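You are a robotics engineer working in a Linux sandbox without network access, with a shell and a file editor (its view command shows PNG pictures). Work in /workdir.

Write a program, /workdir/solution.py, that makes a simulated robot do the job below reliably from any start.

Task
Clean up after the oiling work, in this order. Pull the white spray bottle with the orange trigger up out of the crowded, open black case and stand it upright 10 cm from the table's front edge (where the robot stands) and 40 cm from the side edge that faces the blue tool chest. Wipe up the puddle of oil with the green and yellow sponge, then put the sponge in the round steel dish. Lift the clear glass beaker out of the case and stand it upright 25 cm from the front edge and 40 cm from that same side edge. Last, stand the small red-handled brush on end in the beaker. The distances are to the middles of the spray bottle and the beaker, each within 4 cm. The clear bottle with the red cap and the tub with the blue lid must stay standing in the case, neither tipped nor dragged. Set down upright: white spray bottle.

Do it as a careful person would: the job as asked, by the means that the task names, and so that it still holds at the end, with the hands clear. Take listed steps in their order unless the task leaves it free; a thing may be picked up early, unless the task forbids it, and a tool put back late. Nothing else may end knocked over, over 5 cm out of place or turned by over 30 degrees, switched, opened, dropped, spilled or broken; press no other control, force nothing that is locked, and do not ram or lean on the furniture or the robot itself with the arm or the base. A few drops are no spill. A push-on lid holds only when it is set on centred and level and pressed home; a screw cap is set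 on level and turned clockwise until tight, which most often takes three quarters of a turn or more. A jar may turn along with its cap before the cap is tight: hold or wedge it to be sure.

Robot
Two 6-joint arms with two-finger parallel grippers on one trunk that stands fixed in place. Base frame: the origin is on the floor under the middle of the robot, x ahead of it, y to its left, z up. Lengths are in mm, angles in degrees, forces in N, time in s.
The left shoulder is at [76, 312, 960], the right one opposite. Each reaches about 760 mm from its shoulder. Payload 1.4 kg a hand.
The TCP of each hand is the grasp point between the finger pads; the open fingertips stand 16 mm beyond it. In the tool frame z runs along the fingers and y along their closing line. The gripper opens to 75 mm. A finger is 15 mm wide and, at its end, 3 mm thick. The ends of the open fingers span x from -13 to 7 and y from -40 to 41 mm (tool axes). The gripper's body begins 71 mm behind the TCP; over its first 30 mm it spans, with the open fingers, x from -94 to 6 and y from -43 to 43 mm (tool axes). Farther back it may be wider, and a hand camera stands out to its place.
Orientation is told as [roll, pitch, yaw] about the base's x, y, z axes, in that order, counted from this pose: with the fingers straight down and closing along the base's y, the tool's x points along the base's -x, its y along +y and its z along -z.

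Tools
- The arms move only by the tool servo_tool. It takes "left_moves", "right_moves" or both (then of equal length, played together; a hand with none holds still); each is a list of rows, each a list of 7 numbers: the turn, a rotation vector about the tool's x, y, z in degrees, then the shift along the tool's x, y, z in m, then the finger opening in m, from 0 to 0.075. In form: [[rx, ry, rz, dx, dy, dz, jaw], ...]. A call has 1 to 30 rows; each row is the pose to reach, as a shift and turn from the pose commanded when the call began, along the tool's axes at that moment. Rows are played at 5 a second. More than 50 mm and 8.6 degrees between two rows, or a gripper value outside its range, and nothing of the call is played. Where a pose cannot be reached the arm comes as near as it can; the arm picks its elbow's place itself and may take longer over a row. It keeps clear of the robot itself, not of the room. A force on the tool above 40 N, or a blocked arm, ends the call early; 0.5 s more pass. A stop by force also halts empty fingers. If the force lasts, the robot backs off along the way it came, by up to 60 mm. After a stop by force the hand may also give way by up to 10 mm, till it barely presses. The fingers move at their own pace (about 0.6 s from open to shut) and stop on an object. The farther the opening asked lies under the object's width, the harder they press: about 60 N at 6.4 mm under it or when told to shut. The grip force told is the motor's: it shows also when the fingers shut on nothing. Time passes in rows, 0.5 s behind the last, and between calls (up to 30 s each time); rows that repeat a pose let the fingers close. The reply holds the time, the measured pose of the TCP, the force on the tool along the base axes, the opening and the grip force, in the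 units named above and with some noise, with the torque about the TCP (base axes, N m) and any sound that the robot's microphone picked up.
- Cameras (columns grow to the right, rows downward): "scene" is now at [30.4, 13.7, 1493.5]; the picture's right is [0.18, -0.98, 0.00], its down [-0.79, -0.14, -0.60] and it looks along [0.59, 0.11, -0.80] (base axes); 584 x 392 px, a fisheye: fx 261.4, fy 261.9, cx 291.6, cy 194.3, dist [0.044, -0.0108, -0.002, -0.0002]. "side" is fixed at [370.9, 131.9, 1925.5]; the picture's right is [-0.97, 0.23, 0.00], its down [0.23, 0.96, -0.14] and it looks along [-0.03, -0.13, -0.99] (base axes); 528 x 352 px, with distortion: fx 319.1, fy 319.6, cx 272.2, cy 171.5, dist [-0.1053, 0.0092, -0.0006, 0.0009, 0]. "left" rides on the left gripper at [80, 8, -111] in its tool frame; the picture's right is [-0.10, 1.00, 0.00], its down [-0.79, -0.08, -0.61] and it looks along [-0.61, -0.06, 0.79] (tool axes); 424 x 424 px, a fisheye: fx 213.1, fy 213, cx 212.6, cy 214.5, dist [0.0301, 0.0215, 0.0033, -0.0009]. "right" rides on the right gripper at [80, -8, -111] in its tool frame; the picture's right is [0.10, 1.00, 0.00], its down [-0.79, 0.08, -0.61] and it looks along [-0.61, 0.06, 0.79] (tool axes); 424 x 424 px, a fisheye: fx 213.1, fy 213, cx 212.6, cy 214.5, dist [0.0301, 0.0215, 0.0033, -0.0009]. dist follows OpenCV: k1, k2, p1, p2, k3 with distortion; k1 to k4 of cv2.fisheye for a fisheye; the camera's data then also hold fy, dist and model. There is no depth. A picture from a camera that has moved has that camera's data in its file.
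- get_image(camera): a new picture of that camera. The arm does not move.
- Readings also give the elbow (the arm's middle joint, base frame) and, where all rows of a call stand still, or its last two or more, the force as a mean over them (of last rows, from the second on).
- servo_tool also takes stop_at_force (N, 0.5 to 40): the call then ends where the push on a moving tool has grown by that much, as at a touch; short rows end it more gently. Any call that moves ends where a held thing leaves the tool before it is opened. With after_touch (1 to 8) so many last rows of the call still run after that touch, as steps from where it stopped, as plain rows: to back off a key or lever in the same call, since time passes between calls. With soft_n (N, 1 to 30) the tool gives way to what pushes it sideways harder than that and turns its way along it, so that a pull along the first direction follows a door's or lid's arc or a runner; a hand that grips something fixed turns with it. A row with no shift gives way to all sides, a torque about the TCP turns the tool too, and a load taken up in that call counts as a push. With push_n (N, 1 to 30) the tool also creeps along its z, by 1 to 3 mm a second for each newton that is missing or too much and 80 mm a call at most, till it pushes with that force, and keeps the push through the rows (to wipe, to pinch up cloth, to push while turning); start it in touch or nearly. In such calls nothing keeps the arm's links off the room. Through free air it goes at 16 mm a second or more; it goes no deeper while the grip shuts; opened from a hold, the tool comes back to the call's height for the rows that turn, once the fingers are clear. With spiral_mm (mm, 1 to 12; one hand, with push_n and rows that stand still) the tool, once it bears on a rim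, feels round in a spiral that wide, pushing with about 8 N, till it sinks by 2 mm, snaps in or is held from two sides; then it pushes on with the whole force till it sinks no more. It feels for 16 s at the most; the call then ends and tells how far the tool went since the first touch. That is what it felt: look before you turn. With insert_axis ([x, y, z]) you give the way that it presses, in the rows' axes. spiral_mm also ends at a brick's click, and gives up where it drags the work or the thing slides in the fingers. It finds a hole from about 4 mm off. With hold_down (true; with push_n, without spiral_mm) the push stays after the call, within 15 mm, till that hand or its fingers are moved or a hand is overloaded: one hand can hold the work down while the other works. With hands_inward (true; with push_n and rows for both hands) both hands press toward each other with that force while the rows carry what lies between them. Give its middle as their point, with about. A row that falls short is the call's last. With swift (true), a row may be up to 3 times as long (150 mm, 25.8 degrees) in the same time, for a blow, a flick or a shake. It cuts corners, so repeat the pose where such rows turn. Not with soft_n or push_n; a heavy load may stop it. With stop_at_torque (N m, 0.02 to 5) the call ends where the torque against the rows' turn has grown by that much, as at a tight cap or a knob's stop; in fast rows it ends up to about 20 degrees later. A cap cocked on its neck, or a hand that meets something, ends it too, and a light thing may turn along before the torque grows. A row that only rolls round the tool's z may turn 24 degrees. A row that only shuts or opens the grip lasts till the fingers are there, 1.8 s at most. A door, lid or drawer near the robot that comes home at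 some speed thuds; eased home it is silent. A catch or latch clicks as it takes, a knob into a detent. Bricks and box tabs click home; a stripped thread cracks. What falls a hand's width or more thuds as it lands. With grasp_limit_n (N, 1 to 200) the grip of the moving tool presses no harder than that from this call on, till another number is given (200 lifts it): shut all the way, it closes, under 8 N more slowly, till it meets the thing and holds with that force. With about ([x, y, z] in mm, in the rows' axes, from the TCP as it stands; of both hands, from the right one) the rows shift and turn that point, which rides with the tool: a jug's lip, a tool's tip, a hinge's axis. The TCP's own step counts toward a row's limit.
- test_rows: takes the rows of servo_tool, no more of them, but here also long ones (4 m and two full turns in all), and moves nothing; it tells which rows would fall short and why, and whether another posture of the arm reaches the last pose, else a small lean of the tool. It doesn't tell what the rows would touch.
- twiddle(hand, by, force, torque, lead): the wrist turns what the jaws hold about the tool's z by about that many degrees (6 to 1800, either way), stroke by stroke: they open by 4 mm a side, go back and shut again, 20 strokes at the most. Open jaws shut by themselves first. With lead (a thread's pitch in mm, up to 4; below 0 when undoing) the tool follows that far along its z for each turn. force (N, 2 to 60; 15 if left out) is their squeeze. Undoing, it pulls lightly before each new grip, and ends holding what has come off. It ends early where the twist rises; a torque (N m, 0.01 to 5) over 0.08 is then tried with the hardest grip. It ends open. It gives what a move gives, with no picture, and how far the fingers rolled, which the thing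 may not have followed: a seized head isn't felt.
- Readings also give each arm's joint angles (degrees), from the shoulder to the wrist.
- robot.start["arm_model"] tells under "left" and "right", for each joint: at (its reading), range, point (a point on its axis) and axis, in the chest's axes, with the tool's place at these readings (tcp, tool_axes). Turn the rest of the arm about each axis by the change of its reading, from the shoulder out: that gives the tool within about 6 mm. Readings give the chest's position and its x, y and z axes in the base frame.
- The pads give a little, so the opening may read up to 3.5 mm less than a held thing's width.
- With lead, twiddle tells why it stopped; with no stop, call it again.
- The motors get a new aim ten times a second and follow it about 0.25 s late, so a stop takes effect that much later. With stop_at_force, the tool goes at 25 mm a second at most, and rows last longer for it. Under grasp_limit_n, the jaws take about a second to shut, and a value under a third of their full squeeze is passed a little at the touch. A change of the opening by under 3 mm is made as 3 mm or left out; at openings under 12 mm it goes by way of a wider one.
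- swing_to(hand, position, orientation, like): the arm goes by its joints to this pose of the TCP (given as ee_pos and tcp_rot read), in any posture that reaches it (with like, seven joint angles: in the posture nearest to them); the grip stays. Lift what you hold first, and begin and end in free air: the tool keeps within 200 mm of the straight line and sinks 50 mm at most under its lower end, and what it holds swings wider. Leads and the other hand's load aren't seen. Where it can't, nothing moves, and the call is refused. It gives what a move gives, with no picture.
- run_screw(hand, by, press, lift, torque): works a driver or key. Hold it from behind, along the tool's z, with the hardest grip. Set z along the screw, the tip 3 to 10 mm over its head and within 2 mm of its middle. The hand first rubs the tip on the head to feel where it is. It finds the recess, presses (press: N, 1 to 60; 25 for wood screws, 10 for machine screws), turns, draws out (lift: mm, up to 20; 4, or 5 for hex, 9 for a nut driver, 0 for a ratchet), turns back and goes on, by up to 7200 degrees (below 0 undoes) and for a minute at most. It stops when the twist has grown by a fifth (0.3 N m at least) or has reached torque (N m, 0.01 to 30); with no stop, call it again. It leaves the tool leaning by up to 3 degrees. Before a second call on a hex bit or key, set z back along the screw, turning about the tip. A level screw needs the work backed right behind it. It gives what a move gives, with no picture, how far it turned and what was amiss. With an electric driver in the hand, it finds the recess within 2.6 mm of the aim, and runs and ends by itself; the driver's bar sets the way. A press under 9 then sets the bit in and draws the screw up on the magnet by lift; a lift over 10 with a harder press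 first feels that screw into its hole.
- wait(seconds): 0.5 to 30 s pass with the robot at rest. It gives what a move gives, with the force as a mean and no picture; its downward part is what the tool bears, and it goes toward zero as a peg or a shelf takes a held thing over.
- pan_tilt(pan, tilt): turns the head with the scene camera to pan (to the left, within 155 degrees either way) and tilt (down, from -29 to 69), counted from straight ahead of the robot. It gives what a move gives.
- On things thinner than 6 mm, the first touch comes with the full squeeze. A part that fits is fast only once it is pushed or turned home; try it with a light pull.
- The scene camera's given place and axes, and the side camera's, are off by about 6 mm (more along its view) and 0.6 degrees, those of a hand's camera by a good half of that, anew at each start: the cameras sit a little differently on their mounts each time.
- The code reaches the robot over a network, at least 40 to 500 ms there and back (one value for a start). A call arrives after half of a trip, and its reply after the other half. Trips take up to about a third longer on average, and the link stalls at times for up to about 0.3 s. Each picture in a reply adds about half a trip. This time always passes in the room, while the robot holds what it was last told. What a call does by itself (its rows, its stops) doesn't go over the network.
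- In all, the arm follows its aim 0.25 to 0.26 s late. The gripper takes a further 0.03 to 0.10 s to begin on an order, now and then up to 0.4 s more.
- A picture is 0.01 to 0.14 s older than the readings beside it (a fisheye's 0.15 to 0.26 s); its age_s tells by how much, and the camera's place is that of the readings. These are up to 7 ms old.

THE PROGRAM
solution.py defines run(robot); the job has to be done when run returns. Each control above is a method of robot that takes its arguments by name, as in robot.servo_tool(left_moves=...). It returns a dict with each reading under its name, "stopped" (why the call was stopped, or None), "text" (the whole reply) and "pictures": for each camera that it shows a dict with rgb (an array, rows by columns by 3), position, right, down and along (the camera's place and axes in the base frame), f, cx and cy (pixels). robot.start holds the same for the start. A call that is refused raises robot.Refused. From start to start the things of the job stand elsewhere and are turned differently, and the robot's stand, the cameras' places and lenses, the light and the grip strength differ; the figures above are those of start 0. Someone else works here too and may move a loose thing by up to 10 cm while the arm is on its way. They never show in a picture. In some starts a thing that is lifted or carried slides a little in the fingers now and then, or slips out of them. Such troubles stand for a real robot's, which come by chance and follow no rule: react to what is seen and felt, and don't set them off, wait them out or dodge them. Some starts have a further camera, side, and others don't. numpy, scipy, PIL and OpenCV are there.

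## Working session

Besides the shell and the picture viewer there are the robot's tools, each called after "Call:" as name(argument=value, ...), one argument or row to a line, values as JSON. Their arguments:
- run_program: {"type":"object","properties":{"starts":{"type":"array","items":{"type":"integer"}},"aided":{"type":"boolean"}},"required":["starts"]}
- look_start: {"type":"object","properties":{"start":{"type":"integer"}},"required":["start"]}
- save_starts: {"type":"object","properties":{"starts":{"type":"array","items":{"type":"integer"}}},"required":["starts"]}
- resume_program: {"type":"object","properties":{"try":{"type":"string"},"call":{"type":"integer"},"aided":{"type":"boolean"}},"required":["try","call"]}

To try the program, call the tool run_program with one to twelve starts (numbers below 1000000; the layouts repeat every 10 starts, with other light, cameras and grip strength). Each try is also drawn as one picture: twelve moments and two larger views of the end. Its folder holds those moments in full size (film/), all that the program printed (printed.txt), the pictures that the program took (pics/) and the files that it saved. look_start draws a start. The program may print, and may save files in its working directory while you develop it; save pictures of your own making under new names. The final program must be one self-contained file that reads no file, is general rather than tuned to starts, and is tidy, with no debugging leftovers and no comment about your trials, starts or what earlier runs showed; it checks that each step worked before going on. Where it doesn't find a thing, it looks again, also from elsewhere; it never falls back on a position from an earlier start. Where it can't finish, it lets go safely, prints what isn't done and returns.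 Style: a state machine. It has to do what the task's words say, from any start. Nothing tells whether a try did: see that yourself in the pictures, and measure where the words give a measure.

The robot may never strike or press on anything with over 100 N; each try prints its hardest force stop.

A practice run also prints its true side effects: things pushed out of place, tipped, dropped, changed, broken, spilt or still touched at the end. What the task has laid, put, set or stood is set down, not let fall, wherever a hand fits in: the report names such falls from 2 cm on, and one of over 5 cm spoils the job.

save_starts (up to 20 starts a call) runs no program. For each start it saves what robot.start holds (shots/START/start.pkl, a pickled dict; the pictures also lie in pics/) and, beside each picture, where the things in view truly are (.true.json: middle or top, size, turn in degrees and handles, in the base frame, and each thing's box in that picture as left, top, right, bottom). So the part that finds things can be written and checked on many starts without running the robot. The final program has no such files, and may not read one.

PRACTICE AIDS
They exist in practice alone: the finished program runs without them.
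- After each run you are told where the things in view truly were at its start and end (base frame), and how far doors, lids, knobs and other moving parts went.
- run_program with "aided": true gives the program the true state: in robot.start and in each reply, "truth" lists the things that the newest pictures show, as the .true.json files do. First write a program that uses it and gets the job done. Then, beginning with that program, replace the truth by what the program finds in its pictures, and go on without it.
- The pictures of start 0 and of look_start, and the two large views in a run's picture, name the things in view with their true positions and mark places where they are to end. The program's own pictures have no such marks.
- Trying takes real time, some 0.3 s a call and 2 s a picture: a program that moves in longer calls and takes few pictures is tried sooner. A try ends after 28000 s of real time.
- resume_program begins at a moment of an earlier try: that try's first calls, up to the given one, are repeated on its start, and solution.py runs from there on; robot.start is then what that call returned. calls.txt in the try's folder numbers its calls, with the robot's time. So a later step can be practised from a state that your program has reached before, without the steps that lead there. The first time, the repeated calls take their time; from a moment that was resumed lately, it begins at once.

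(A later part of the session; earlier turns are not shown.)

```bash
cd /workdir && cat src/55_bench.py
```

```text
# ------------------------------------------------------------------ the bench

SPOTS = {SPRAY: (100, 400), BEAKER: (250, 400)}
CONTAINERS = {SPONGE: DISH, BRUSH: BEAKER}
FLOORS = {CASE: 3.0, DISH: 14.0}
OPAQUE = (SPRAY, BOTTLE, TUB, SPONGE)
SHARING = ({SPONGE, DISH}, {BRUSH, BEAKER}, {UPRIGHT_BRUSH, BEAKER})


class Bench:
    """What is known of the table: the things on it, the puddle and the bare wood."""

    def __init__(self, views):
        self.table = Table(views)
        keep('table', corner=self.table.corner) #DEV
        self.things = {}
        for kind in (CASE, BOTTLE, SPRAY, TUB, SPONGE, BRUSH, DISH):
            self.sight(kind, views)
        if CASE not in self.things:
            raise Trouble("the case is not in sight")
        oil = cv2.morphologyEx(self.oil_in(views), cv2.MORPH_OPEN, disc(3))
        count, labels, stats, _ = cv2.connectedComponentsWithStats(oil)
        if count < 2:
            raise Trouble("the puddle is not in sight")
        self.puddle = (labels == 1 + stats[1:, 4].argmax()).astype(np.uint8)
        bare = self.table.wood | (cv2.dilate(self.puddle, disc(5)) > 0)
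        for kind in {SPONGE, BRUSH} & set(self.things):
            bare |= self.things[kind].distance(self.table.CELLS + 5 * UP) < 22
        bare &= self.table.inside > 0
        self.room = cv2.distanceTransform(bare.astype(np.uint8), cv2.DIST_L2, 5) * self.table.STEP

    def floor(self, kind, place):
        """How far over the table a thing stands at a place."""
        for holder, height in FLOORS.items():
            if holder is not kind and holder in self.things:
                if self.things[holder].distance(at_height(place, TABLE_Z + 26)) < -1:
                    return height
        return 0.0

    def _screen(self, views, kind=None):
        bodies = [transform(thing.pose, slab) for thing in self.things.values()
                  if thing.kind in OPAQUE and thing.kind is not kind for slab in thing.kind.slabs]
        for view in views:
            view.screen(bodies)

    def sight(self, kind, views, around=None, within=130.0):
        """Locate a thing, anywhere or around a place; tells whether it was found."""
        known, places = self.things.get(kind), self.table.places
        if around is not None:
            places = places[norm(places - around) < within]
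        for other in self.things.values():
            if CASE not in (kind, other.kind) and other is not known and {kind, other.kind} not in SHARING:
                places = places[other.distance(at_height(places, TABLE_Z + 8)) > 12]
        if not len(places):
            return False
        self._screen(views, kind)
        floor = 0.0 if around is None else self.floor(kind, around)
        thing = locate(kind, views, places, floor)
        if self.floor(kind, thing.place) != floor:
            nearest = places[np.argsort(norm(places - thing.place))[:180]]
            thing = locate(kind, views, nearest, self.floor(kind, thing.place))
        note('sight', kind.name, round(thing.score, 2), thing.place, yaw_of(thing.pose).round(), 'err', _error(self, thing)) #DEV
        if known and kind.period == 180 and abs(wrap(yaw_of(thing.pose) - yaw_of(known.pose))) > 90:
            thing = replace(thing, pose=thing.pose @ turn(0, 0, 180))
        if thing.score < kind.enough * (0.8 if known and thing.agrees(known) else 1.0):
            return False
        self.things[kind] = thing
        return True

    def refresh(self, kind, views):
        """Locate a thing near where it was; tells whether it was found."""
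        return kind in self.things and self.sight(kind, views, self.things[kind].place)

    def gap_in_case(self):
        """The middle of the room that the opaque things leave in the case."""
        points = transform(self.things[CASE].pose, patch(np.arange(-55, 56, 5), np.arange(-105, 106, 5), 45))
        room = np.full(len(points), 50.0)
        for kind in {BOTTLE, SPRAY, TUB} & set(self.things):
            room = np.minimum(room, self.things[kind].distance(points))
        return points[room > room.max() - 10].mean(0)

    def oil_in(self, views):
        """The cells of the table that show oil."""
        cells = self.table.CELLS
        self._screen(views)
        oil = blur(np.mean([colour_cue(view, "oil", cells)[0] for view in views], 0), 0.6) > 0.4
        oil &= (self.table.inside > 5) & (cells[..., 0] < 750)
        for thing in self.things.values():
            oil &= thing.distance(cells + 5 * UP) > 12
        return oil.astype(np.uint8)

    def oil_left(self, view):
        """The places in and round the puddle that still show oil; None if it is partly hidden."""
        cells = self.table.CELLS
        left = cells[(self.oil_in([view]) & cv2.dilate(self.puddle, disc(7))) > 0]
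        note('oil', len(left), colour_cue(view, "oil", cells[self.puddle > 0])[1].mean()) #DEV
        if len(left) >= 5:
            return left
        return left[:0] if colour_cue(view, "oil", cells[self.puddle > 0])[1].mean() > 0.9 else None

    def target(self, kind):
        """The place where a thing belongs."""
        return self.table.spot(*SPOTS[kind]) if kind in SPOTS else self.things[CONTAINERS[kind]].place

    def in_place(self, kind):
        """Whether the spray bottle, the beaker or the sponge was last seen where it belongs."""
        return kind in self.things and norm(self.things[kind].place - self.target(kind)) < 26

    def sponge_in_dish(self, view):
        """Whether the sponge shows in the dish's mouth, whichever way up it lies."""
        points = patch(np.arange(-60, 61, 5), np.arange(-60, 61, 5), 44)
        points = transform(self.things[DISH].pose, points[norm(points[:, :2]) < 60])
        note('sponge in dish', view.at(view.layers["foam"], points).mean().round(2)) #DEV
        return view.at(view.layers["foam"], points).mean() > 0.15

    def brush_stands(self, views):
        """Whether all views show the red handle at the same places in the beaker's mouth."""
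        points = patch(np.arange(-32, 33, 4), np.arange(-32, 33, 4), np.arange(98, 130, 4))
        points = transform(self.things[BEAKER].pose, points[norm(points[:, :2]) < 33])
        red = np.min([view.at(view.layers["red"], points) for view in views], 0) > 0.4
        note('brush stands', red.sum()) #DEV
        return red.sum() >= 8

    def goals(self, kind):
        """The poses in which a thing may be set down where it belongs, with a cost for each."""
        if kind is BRUSH:
            tilts, height = (-12, 0, 12), 4
            stance = turn(0, 90, 0) @ shift(-83, 0, -6)
        elif kind is SPONGE:
            tilts, height, stance = (-16, -8, 0, 8, 16), 12, np.eye(4)
        else:
            tilts, height, stance = (0,), 0, np.eye(4)
        yaws, tilts = grid(np.arange(0, 360, 15), tilts).reshape(-1, 2).T
        feet = raised(on_table(*self.target(kind), yaws), height)
        return feet @ turn(tilts[:, None] * [0, 1, 0]) @ stance, abs(tilts) / 24

    def free_poses(self, kind, around):
        """Poses near a place in which a thing would rest on bare wood, with a cost for each."""
        offsets = np.arange(-180, 181, 30)
        x, y, yaws = grid(offsets, offsets, np.arange(0, 360, 20)).reshape(-1, 3).T
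        poses = on_table(around[0] + x, around[1] + y, yaws)
        points = transform(poses, kind.hull)
        room = [sample(self.room, self.table.cell(points))]
        room += [thing.distance(points) - 10 for thing in self.things.values()]
        room = np.min(room, (0, -1))
        costs = 2 * shortfall(room, 35) + (np.hypot(x, y) / 250) ** 2
        best = np.argsort(np.where(room > 8, costs, np.inf))[:min(300, (room > 8).sum())]
        return poses[best], costs[best]
```

```bash
cd /workdir && cat src/60_job.py src/70_machine.py; cat dev/wrap.py
```

```text
# ------------------------------------------------------------------ handling

@dataclass(frozen=True, eq=False)
class Handling:
    """How a kind of thing is taken and set down.

    grips: the tool's poses in the thing's frame, with a cost for each. jaw: the opening before
    and after. widths: between which openings it is held. hover, near: from how high over the
    grip the hand takes its first and its last look. lift, drop: how high it is after it has
    grasped, and before it sets the thing where it belongs.
    """
    grips: np.ndarray
    costs: np.ndarray
    jaw: float
    force: float
    widths: tuple
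    hover: float
    near: float
    lift: float
    drop: float


def grips(stances, leans):
    """Grips for each (yaw, place, cost) at each lean; the place turns with the yaw."""
    choices = list(itertools.product(stances, leans))
    # A leaning fingertip reaches lower with its corner.
    poses = [turn(0, 0, yaw) @ tool_pose(place + abs(lean) / 13 * UP, 0, lean) @ shift(4, 0, 0)
             for (yaw, place, _), lean in choices]
    return np.array(poses), np.array([cost + (lean / 45) ** 2 for (*_, cost), lean in choices])


HANDLING = {
    SPRAY: Handling(*grips([(yaw, (0, 0, 208), 0) for yaw in (0, 180)], range(-30, 31, 10)),
                    jaw=54, force=60, widths=(15, 30), hover=65, near=42, lift=45, drop=45),
    SPONGE: Handling(*grips([(yaw, (x, 0, 26), -x / 40) for yaw in (0, 180) for x in (0, -18)],
                            range(-20, 46, 5)),
                     jaw=OPEN, force=12, widths=(20, 69), hover=70, near=34, lift=45, drop=68),
    BEAKER: Handling(*grips([(yaw, (0, y, 86), 0) for yaw in range(0, 360, 15) for y in (-34, 34)],
                            range(-20, 31, 10)),
                     jaw=36, force=30, widths=(1.5, 12), hover=75, near=36, lift=45, drop=45),
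    BRUSH: Handling(*grips([(0, (-54, 0, 18), 0), (180, (54, 0, 18), 0)], range(-40, 41, 10)),
                    jaw=55, force=45, widths=(12, 28), hover=60, near=24, lift=45, drop=140),
}
# How much awkwardness it is worth to set a thing aside and take it anew, for each time in turn.
REGRASP_COSTS = (1.9, 4.0, 12.0)
SEARCH_SPOTS = ((150, 150), (350, 150), (150, 400), (350, 400), (150, 650), (350, 650))


class Job:
    """The two arms at the bench, and what they can do there."""

    def __init__(self, robot):
        self.link = Link(robot)
        self.left, self.right = self.arms = Arm(self.link, "left"), Arm(self.link, "right")
        self.bench = None
        self.variety = 0.0
        self.random = np.random.default_rng(0)

    def cheapest(self, costs, complaint):
        """The index of the least cost; after troubles, nearly as good choices get their turn."""
        if not np.isfinite(costs).any():
            raise Trouble(complaint)
        return (costs + self.variety * self.random.random(costs.shape)).argmin()

    # ---- moving

    def other(self, arm):
        return self.left if arm is self.right else self.right

    def planner(self, arm, without=(), **options):
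        things = [thing for kind, thing in self.bench.things.items() if kind not in without]
        return Planner(arm, self.other(arm), things, **{"load": arm.load, **options})

    def travel(self, arm, pose):
        arm.sweep(self.planner(arm).way_to_posture(arm.solve(pose)[0]), step=24 if arm.load else 36)
        arm.settle(pose, 3)

    def park(self, arm):
        if abs(arm.joints - arm.parked).max() > 6:
            arm.sweep(self.planner(arm).way_to_posture(arm.parked))

    def rise(self, arm, height):
        """Go up, leaning outwards about the load's foot or the fingers where the wrist asks for it."""
        foot = transform(arm.pose, arm.load.points)[:, 2].min() if arm.load else arm.pose[2, 3]
        arm.creep(arm.eased(raised(arm.pose, height), arm.pose[2, 3] - foot), 17, 4)

    # ---- seeing

    def survey(self, pan):
        """Clear the head camera's sight and find the table and the things on it."""
        self.link.call("pan_tilt", pan=pan, tilt=58)
        for arm in self.arms:
            if abs(arm.joints - arm.parked).max() > 6:
                x, y, z = position(arm.pose)
                arm.follow(tool_pose([x, y, max(z + 40, 1000)], 0, 20))
                arm.sweep(np.linspace(arm.joints, arm.parked, 20))
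        self.bench = Bench([self.link.picture("scene") for _ in range(2)])

    def overview(self):
        """A picture from the head, with both arms out of its way."""
        for arm in self.arms:
            self.park(arm)
        return self.link.picture("scene")

    def view_from_hand(self, arm, target, earlier=()):
        """A picture of a point, clear of tall things and from a side that earlier views lack."""
        azimuth = arm.chain.azimuth(target)
        choices = list(itertools.product(range(-90, 91, 15), (0, 15, 30, 45), (130, 180, 230)))
        aside = -100 if arm.load else -25
        poses = np.array([tool_pose(target, azimuth + yaw, lean) @ shift(aside, 0, -back)
                          for yaw, lean, back in choices])
        costs = self.planner(arm).rate(poses, room=60 if arm.calibration.fixes else 120, working=False)
        costs += [(yaw / 150) ** 2 + (lean / 60) ** 2 + ((back - 200) / 120) ** 2
                  for yaw, lean, back in choices]
        cameras = transform(poses, HAND_BALLS[-3:-2, :3])
        for view in earlier:
            costs += 3 * shortfall(norm(cameras[:, 0] - position(view.pose)), 250)
        sight_lines = target + np.linspace(0, 1, 12)[:, None] * (cameras - target)
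        for thing in self.bench.things.values():
            if thing.kind in (SPRAY, BOTTLE) and thing.distance(target) > 5:
                costs += shortfall(np.maximum(thing.distance(sight_lines).min(1), 0), 35)
        self.travel(arm, poses[self.cheapest(costs, f"the {arm.name} hand has no place to look from")])
        return arm.look(self.bench.table)

    def look_into_case(self):
        """Locate all that stands in the case, from several sides."""
        bench, views = self.bench, []
        case = bench.things[CASE]
        for _ in range(4):
            views.append(self.view_from_hand(self.left, bench.gap_in_case() + 20 * UP, views))
            missing = [kind for kind in (BOTTLE, SPRAY, TUB, BEAKER)
                       if not bench.sight(kind, views, case.place, 150)]
            if len(views) > 1 and not missing:
                return
        for kind in missing:
            self.find(self.left, kind)

    def find_nearby(self, arm, kind):
        """Look for a thing where it was, and from a second side if it is not just there."""
        bench, views = self.bench, []
        while kind in bench.things and len(views) < 2:
            expected = bench.things[kind]
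            views.append(self.view_from_hand(arm, transform(expected.pose, kind.hull).mean(0), views))
            if bench.refresh(kind, views) and (len(views) > 1 or bench.things[kind].agrees(expected)):
                return True
        return False

    def find(self, arm, kind):
        """Look for a thing: where it was, then from the head, then all over the table."""
        bench = self.bench
        if self.find_nearby(arm, kind) or bench.sight(kind, [self.overview()]) and self.find_nearby(arm, kind):
            return
        for spot in SEARCH_SPOTS:
            place = bench.table.spot(*spot)
            if norm(place - arm.chain.points[0, :2]) < 680:
                view = self.view_from_hand(arm, at_height(place, TABLE_Z + 60))
                if bench.sight(kind, [view], place, 220) and self.find_nearby(arm, kind):
                    return
        raise Trouble(f"the {kind.name} is nowhere in sight")

    # ---- choosing grips and places

    def rate_grips(self, arm, kind, poses, chosen=np.s_[:]):
        """How awkward it is to take a thing at each of these poses with each of its grips."""
        handling = HANDLING[kind]
        inside = kind is SPONGE and self.bench.in_place(kind)
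        planner = self.planner(arm, (kind, DISH) if inside else (kind,), jaw=handling.jaw, load=None)
        tools = poses[..., None, :, :] @ handling.grips[chosen]
        return handling.costs[chosen] + planner.rate(tools) + planner.rate(raised(tools, 28))

    def rate_goals(self, arm, kind, grip, near=None):
        """The poses in which a thing may end, and how awkward each is with this grip."""
        handling = HANDLING[kind]
        goals, costs = self.bench.goals(kind)
        planner = self.planner(arm, (kind, DISH) if kind is SPONGE else (kind,), jaw=handling.jaw, load=None)
        tools = goals @ grip
        costs = costs + planner.rate(tools, near=near) + planner.rate(raised(tools, handling.drop - 18))
        if kind is BRUSH:
            costs += planner.rate(tools @ shift(0, 0, -45))
        return goals, costs

    def choose_grip(self, arm, kind, regrasp):
        """The grip with which a thing is best taken and brought to its goal, if need be in two goes."""
        handling, pose = HANDLING[kind], self.bench.things[kind].pose
        costs = self.rate_grips(arm, kind, pose)
        totals = costs + regrasp
        for index in np.argsort(costs):
            if costs[index] < totals.min() + self.variety:
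                grip = handling.grips[index]
                onward = self.rate_goals(arm, kind, grip, arm.solve(pose @ grip)[0])[1].min()
                totals[index] = min(totals[index], costs[index] + onward)
        index = self.cheapest(totals, f"the {arm.name} hand has no grip for the {kind.name}")
        note('grip', kind.name, costs[index].round(2), totals[index].round(2), handling.grips[index][:3].ravel()) #DEV
        return handling.grips[index]

    def choose_rest(self, arm):
        """A free pose for the load from which a better grip brings it to its goal, and its cost."""
        kind, grip = arm.load.kind, arm.load.grip
        handling = HANDLING[kind]
        onward = np.array([self.rate_goals(arm, kind, other)[1].min() for other in handling.grips])
        chosen = np.argsort(onward + handling.costs)[:8]
        rests, costs = self.bench.free_poses(kind, position(arm.pose @ invert(grip))[:2])
        if not len(rests):
            raise Trouble(f"there is no free place for the {kind.name}")
        planner = self.planner(arm, jaw=handling.jaw, load=None)
        costs = costs + planner.rate(rests @ grip, near=arm.joints) + planner.rate(raised(rests @ grip, 28))
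        costs += (self.rate_grips(arm, kind, rests, chosen) + onward[chosen]).min(1)
        index = self.cheapest(costs, f"the {arm.name} hand cannot bring the {kind.name} to its place")
        note('rest', costs[index].round(2), position(rests[index]), yaw_of(rests[index])) #DEV
        return rests[index]

    # ---- taking and setting down

    def holds(self, arm):
        least, most = HANDLING[arm.load.kind].widths
        return least < arm.read("finger_gap") < most

    def check_hold(self, arm):
        if not self.holds(arm):
            raise Trouble(f"the {arm.load.kind.name} is not between the fingers")

    def keeps_place(self, arm, kind):
        """Look at a thing under the hand; tells whether it is still where it was."""
        bench, expected = self.bench, self.bench.things[kind]
        if not bench.refresh(kind, [arm.look(bench.table)]):
            raise Trouble(f"the {kind.name} is not where it was")
        return bench.things[kind].agrees(expected)

    def approach(self, arm, kind, regrasp):
        """Bring the open fingers just over a thing, following it if it moves; gives their grip."""
        things, handling = self.bench.things, HANDLING[kind]
        for _ in range(4):
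            grip = self.choose_grip(arm, kind, regrasp)
            self.travel(arm, arm.eased(raised(things[kind].pose @ grip, handling.hover), 0))
            if self.keeps_place(arm, kind):
                arm.jaw = handling.jaw
                arm.creep(arm.eased(raised(things[kind].pose @ grip, handling.near), 0), 20, 2)
                if self.keeps_place(arm, kind):
                    return grip
                self.rise(arm, handling.hover - handling.near)
        raise Trouble(f"the {kind.name} does not keep its place")

    def straddle(self, arm, grip):
        """Get the fingers round the sponge, which is nearly as wide as they open.

        One finger goes down first, well outside it, and nudges it so that the other has room.
        """
        sponge, ways = self.bench.things[SPONGE], []
        pose = sponge.pose @ grip
        for side in (-1, 1):
            outwards = side * pose[:3, 1]
            tip = transform(pose, [[0, side * OPEN / 2, 16]])[0]
            rolled = shift(tip) @ turn(21 * np.cross(UP, outwards)) @ shift(-tip) @ pose
            ways.append([shift(across * outwards + up * UP) @ base for base, across, up in (
                (rolled, 6, 32), (rolled, 6, 10), (rolled, -8.5, 10), (pose, -7, 5), (pose, -4, 0))])
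        costs = self.planner(arm, (SPONGE,)).rate(np.array(ways)).sum(1)
        note('straddle', costs) #DEV
        if np.isfinite(costs).any():
            *way, last = ways[costs.argmin()]
            for waypoint in way:
                arm.creep(waypoint, 11, 2)
                note('  at', difference(arm.pose, waypoint)) #DEV
            self.bench.things[SPONGE] = replace(sponge, pose=last @ invert(grip))

    def take(self, arm, kind, regrasp=REGRASP_COSTS[0]):
        """Grasp a thing and lift it."""
        bench, handling = self.bench, HANDLING[kind]
        grip = self.approach(arm, kind, regrasp)
        if kind is SPONGE:
            self.straddle(arm, grip)
        else:
            arm.settle(arm.eased(raised(bench.things[kind].pose @ grip, handling.near), 0), 1.2)
        pose = bench.things[kind].pose @ grip
        arm.descend(pose)
        note('settled', difference(arm.pose, pose), arm.read('ft_force')) #DEV
        arm.load = Load(kind, invert(bench.things.pop(kind).pose) @ arm.pose)
        arm.set_jaw(0, grasp_limit_n=handling.force)
        note('shut', difference(arm.pose, pose), arm.read('ft_force'), arm.read('finger_gap'), arm.read('finger_force')) #DEV
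        self.check_hold(arm)
        self.rise(arm, handling.lift)
        self.check_hold(arm)

    def carry(self, arm, pose, height):
        """Bring the load over a pose; what may topple stays upright and low on the way."""
        tool = pose @ arm.load.grip
        above = arm.eased(raised(tool, height), tool[2, 3] - TABLE_Z)
        if arm.load.kind in SPOTS:
            arm.sweep(self.planner(arm).level_way(above), step=20)
            arm.settle(above, 3)
        else:
            self.travel(arm, above)
        self.check_hold(arm)

    def touch_down(self, arm, pose):
        """Lower the load until it bears on something; tells how far over this pose that is."""
        start = arm.pose
        height, lag = start[2, 3] - pose[2, 3], 0.0
        foot = pose[2, 3] - TABLE_Z
        arm.settle(arm.eased(raised(pose, height), foot))
        while lag < np.clip(height + 5, 7, 22) and height > -25:
            depth = np.clip(height - 12, 5, 14)
            arm.follow(arm.eased(raised(pose, height - depth), foot), step=5)
            sunk = height - (arm.pose[2, 3] - pose[2, 3])
            height -= sunk
            lag = lag + depth - sunk if sunk < 0.45 * depth else 0.0
        note('down', round(lag, 1), difference(arm.pose, pose), arm.read('ft_force')) #DEV
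        if abs(height) > 22:
            arm.creep(start, 17, 4)
            raise Trouble(f"the {arm.load.kind.name} does not come to rest at the right height")
        arm.follow(raised(arm.pose, 0.7 * lag))
        return height

    def let_go(self, arm):
        """Open the fingers and withdraw them, noting where the load was left."""
        kind = arm.load.kind
        pose = arm.pose @ invert(arm.load.grip)
        arm.load = None
        middle = transform(pose, kind.hull).mean(0)[:2]
        if kind is BRUSH and abs(pose[2, 0]) > 0.7 and norm(middle - self.bench.target(kind)) < 40:
            kind, pose = UPRIGHT_BRUSH, self.bench.things[BEAKER].pose
        place = position(pose)[:2]
        self.bench.things[kind] = Thing(kind, raised(on_table(*place, yaw_of(pose)),
                                                     self.bench.floor(kind, place)))
        if kind is UPRIGHT_BRUSH:
            arm.set_jaw(HANDLING[BRUSH].jaw)
            arm.creep(arm.pose @ shift(0, 0, -45), 20, 4)
        else:
            arm.set_jaw(HANDLING[kind].jaw)
            self.rise(arm, HANDLING[kind].hover)
        arm.jaw = OPEN

    def set_down(self, arm, pose):
        self.touch_down(arm, pose @ arm.load.grip)
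        self.check_hold(arm)
        self.let_go(arm)

    def set_aside(self, arm):
        """Set the load down on bare wood, turned so that it can be taken with a better grip."""
        rest = self.choose_rest(arm)
        self.carry(arm, rest, HANDLING[arm.load.kind].lift)
        arm.look(self.bench.table)
        self.set_down(arm, rest)

    def deliver(self, arm, limit):
        """Set the load down where it belongs; False if that costs over a limit with this grip."""
        bench, kind = self.bench, arm.load.kind
        for _ in range(4):
            goals, costs = self.rate_goals(arm, kind, arm.load.grip, arm.joints)
            note('goal', kind.name, costs.min().round(2)) #DEV
            if not costs.min() < limit:
                return False
            goal, expected = goals[self.cheapest(costs, "")], bench.target(kind)
            self.carry(arm, goal, HANDLING[kind].drop)
            self.aim(arm)
            change = bench.target(kind) - expected
            if norm(change) < 15:
                self.set_down(arm, shift(*change, 0) @ goal)
                return True
        raise Trouble(f"the place for the {kind.name} does not keep still")

    def aim(self, arm):
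        """Look again before the load goes down: at the table and at what it is to go into."""
        bench, kind = self.bench, arm.load.kind
        view = arm.look(bench.table)
        if kind is SPONGE and not bench.refresh(DISH, [view]):
            raise Trouble("the dish is not where it was")
        if kind is BRUSH:
            found = self.find_nearby(self.other(arm), BEAKER)
            self.park(self.other(arm))
            if not (found and bench.in_place(BEAKER)):
                raise Trouble("the beaker is not at its place")

    def bring(self, arm, kind):
        """Take a thing, unless it is in the hand, and set it down where it belongs."""
        for regrasp in REGRASP_COSTS:
            if not arm.load:
                self.take(arm, kind, regrasp)
            if self.deliver(arm, regrasp + 0.4):
                return
            self.set_aside(arm)
        raise Trouble(f"no grip brings the {kind.name} to its place")

    # ---- wiping

    def wiping_path(self, arm, oil):
        """The tool's poses on a zigzag of the sponge over these places."""
        planner, paths, costs = self.planner(arm), [], []
        for yaw in range(0, 360, 15):
            axes = on_table(*oil.mean(0)[:2], yaw)
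            local = transform(invert(axes), oil)[:, :2]
            middle = (local.max(0) + local.min(0)) / 2
            half = np.maximum(np.ptp(local, axis=0) / 2 + 12 - [44, 28], 20)
            lanes = np.linspace(-half[1], half[1], 2 + int(half[1] / 18))
            corners = [(x * (-1) ** lane, y) for lane, y in enumerate(lanes) for x in (half[0], -half[0])]
            # Each corner may be drawn in towards the middle where something stands in its way.
            drawn_in = np.array(corners)[:, None] * np.linspace(1, 0, 8)[:, None] + middle
            tools = axes @ shift(at_height(drawn_in, 0)) @ arm.load.grip
            ratings = planner.rate(tools, room=28, near=arm.joints) + np.linspace(0, 4, 8)
            paths.append(tools[np.arange(len(corners)), ratings.argmin(1)])
            costs.append(ratings.min(1).mean())
        note('wipe', np.min(costs).round(2)) #DEV
        return paths[self.cheapest(np.array(costs), "the sponge cannot get at the oil")]

    def wipe(self, arm, oil):
        """Wipe once over these places with the sponge in the hand."""
        path = self.wiping_path(arm, oil)
        self.travel(arm, raised(path[0], 40))
        self.check_hold(arm)
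        for corner in raised(path[1:], self.touch_down(arm, path[0]) + 3):
            arm.creep(corner, 22, 8)
        self.rise(arm, 45)
        self.check_hold(arm)

    def look_for_oil(self, arm):
        """The places in and round the puddle that still show oil."""
        bench, views = self.bench, []
        for _ in range(3):
            views.append(self.view_from_hand(arm, bench.table.CELLS[bench.puddle > 0].mean(0), views))
            oil = bench.oil_left(views[-1])
            if oil is not None:
                return oil
        raise Trouble("the place of the puddle is hidden")


# ------------------------------------------------------------------ the state machine

class State(enum.Enum):
    SURVEY = "find the table and the things on it"
    SCAN_CASE = "find the things in the case"
    SPRAY = "stand the spray bottle at its place"
    WIPE = "wipe up the oil"
    SPONGE = "put the sponge in the dish"
    BEAKER = "stand the beaker at its place"
    BRUSH = "stand the brush in the beaker"
    INSPECT = "check that all of it still holds"
    RECOVER = "get clear after a trouble"
    GIVE_UP = "let go safely"
    END = "end"


STEPS = list(State)[:list(State).index(State.RECOVER)]
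ATTEMPTS = 6


class Machine:
    """Works through the steps in their order; a step counts as done once it is seen to be."""

    def __init__(self, robot):
        self.job = Job(robot)
        self.due = set(STEPS)
        self.failures = Counter()
        self.wiped = False
        self.inspected = False

    def run(self):
        state = State.SURVEY
        while state is not State.END:
            self.job.variety = 0.3 * self.failures[state]
            note('STATE', state.name, round(self.job.link.readings['t'])) #DEV
            self.due.discard(state)
            try:
                getattr(self, state.name.lower())()
                state = State.END if state is State.GIVE_UP else self.next_step()
            except Trouble as trouble:
                print(f"Trying to {state.value}: {trouble}.")
                note('TROUBLE', trouble) #DEV
                state = self.after_trouble(state)
        for step in sorted(self.due, key=STEPS.index):
            print(f"Not done: {step.value}.")

    def next_step(self):
        return next((step for step in STEPS if step in self.due), State.END)

    def after_trouble(self, state):
        self.failures[state] += 1
        if state in STEPS:
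            self.due.add(state)
        if state is State.GIVE_UP:
            return State.END if self.failures[state] >= 2 else State.GIVE_UP
        return State.RECOVER if self.failures[state] < ATTEMPTS else State.GIVE_UP

    def survey(self):
        self.job.survey(pan=(0, -10, 10)[self.failures[State.SURVEY] % 3])

    def scan_case(self):
        self.job.look_into_case()

    def _stand(self, kind):
        job, arm = self.job, self.job.left
        job.park(job.right)
        if not arm.load:
            job.find(arm, kind)
        if not job.bench.in_place(kind):
            job.bring(arm, kind)
            if not job.bench.refresh(kind, [arm.look(job.bench.table)]):
                job.find(arm, kind)
        if not job.bench.in_place(kind):
            raise Trouble(f"the {kind.name} is not where it belongs")

    def spray(self):
        self._stand(SPRAY)

    def wipe(self):
        job, arm = self.job, self.job.right
        job.park(job.left)
        if DISH not in job.bench.things:
            job.find(arm, DISH)
        oil = job.look_for_oil(arm) if self.wiped else job.bench.table.CELLS[job.bench.puddle > 0]
        for _ in range(4):
            if not len(oil):
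                return
            if not arm.load:
                self.due.add(State.SPONGE)
                job.find(arm, SPONGE)
                job.take(arm, SPONGE)
            job.wipe(arm, oil)
            self.wiped = True
            oil = job.look_for_oil(arm)
        if len(oil):
            raise Trouble("oil is left on the table")

    def sponge(self):
        job, arm = self.job, self.job.right
        job.park(job.left)
        if self.failures[State.SPONGE] or not arm.load:
            job.find(arm, DISH)
        if not arm.load:
            if job.bench.sponge_in_dish(arm.look(job.bench.table)):
                return
            job.find(arm, SPONGE)
        job.bring(arm, SPONGE)
        view = arm.look(job.bench.table)
        job.bench.refresh(SPONGE, [view])
        if not job.bench.sponge_in_dish(view):
            raise Trouble("the sponge is not in the dish")

    def beaker(self):
        self._stand(BEAKER)

    def brush(self):
        job, arm, bench = self.job, self.job.right, self.job.bench
        job.park(job.left)
        if UPRIGHT_BRUSH not in bench.things:
            if self.failures[State.BRUSH]:
                job.find(job.left, BEAKER)
                job.park(job.left)
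            if not bench.in_place(BEAKER):
                if arm.load:
                    job.set_aside(arm)
                self.due |= {State.BEAKER, State.BRUSH}
                return
            if not arm.load:
                job.find(arm, BRUSH)
            job.bring(arm, BRUSH)
        views = [job.overview()]
        views.append(job.view_from_hand(job.left, position(bench.things[BEAKER].pose) + 90 * UP))
        if not bench.refresh(BEAKER, views[1:]):
            job.find(job.left, BEAKER)
        if not bench.brush_stands(views):
            bench.things.pop(UPRIGHT_BRUSH, None)
            raise Trouble("the brush does not stand in the beaker")

    def inspect(self):
        job, bench = self.job, self.job.bench
        views = [job.overview()]
        if self.inspected:
            return
        self.inspected = True
        bench.refresh(DISH, views)
        if not (bench.refresh(SPRAY, views) and bench.in_place(SPRAY)):
            self.due.add(State.SPRAY)
        if not bench.sponge_in_dish(views[0]):
            self.due.add(State.SPONGE)
        oil = bench.oil_left(views[0])
        if oil is None or len(oil):
            self.due.add(State.WIPE)
        if self.due:
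            self.due.add(State.INSPECT)

    def recover(self):
        job = self.job
        if job.bench is None:
            return
        for arm in job.arms:
            if arm.load and not job.holds(arm):
                job.let_go(arm)
            elif job.planner(arm).clearance(arm.joints) < 10:
                job.rise(arm, 30 if arm.load else 60)
            if not arm.load:
                arm.jaw = OPEN

    def give_up(self):
        job = self.job
        if job.bench is None:
            return
        self.recover()
        for arm in job.arms:
            if arm.load:
                job.set_aside(arm)
            job.park(arm)


def run(robot):
    Machine(robot).run()


# ---- development wrapper
import pickle as _pickle, sys as _sys, traceback as _tb
class _Rec:
    def __init__(s,r): s._r=r; s.start=r.start; s.Refused=r.Refused; s.log=[('start',{},r.start)]
    def __getattr__(s,n):
        f=getattr(s._r,n)
        def g(**k):
            r=f(**k); s.log.append((n,k,r)); return r
        return g
_NOTES=[]; _REC=None
def note(*a):
    with open('debug.txt','a') as f, np.printoptions(precision=1,suppress=True,linewidth=220):
        print(len(_REC.log)-1,*a,file=f)
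def keep(kind,**k): _NOTES.append((len(_REC.log)-1,kind,k))
_run=run
def run(robot):
    global _REC
    _REC=_Rec(robot)
    try: _run(_REC)
    finally:
        _pickle.dump(_REC.log,open('log.pkl','wb')); _pickle.dump(_NOTES,open('notes.pkl','wb'))
_NAMES={SPRAY:'degreaser bottle',SPONGE:'sponge',BRUSH:'grease brush',DISH:'parts dish',BEAKER:'measuring beaker',BOTTLE:'white spirit bottle',TUB:'grease lid',CASE:'zip case'}
def _truth(name):
    for n,k,r in reversed(_REC.log):
        for t in r.get('truth') or []:
            if t['name']==name: return t
def _true_pose(job,kind):
    t=_truth(_NAMES[kind]); f=_truth('table front')
    if not t or not f: return None
    x,y=t['centre'][:2]; yaw=t.get('yaw',0); a=np.radians(yaw)
    if kind is SPRAY: x+=6.5*np.cos(a); y+=6.5*np.sin(a); yaw+=180
    if kind is BEAKER: x-=2*np.cos(a); y-=2*np.sin(a); yaw=0
    c=np.array(f['top'][:2])-[150,894]
    return job.table.corner@shift(x-c[0],y-c[1],0)@turn(0,0,yaw)
def _error(job,thing):
    p=_true_pose(job,thing.kind) if thing.kind in _NAMES else None
    return None if p is None else np.r_[thing.place-position(p)[:2],wrap(yaw_of(thing.pose)-yaw_of(p))*(thing.kind.period==360)]
```

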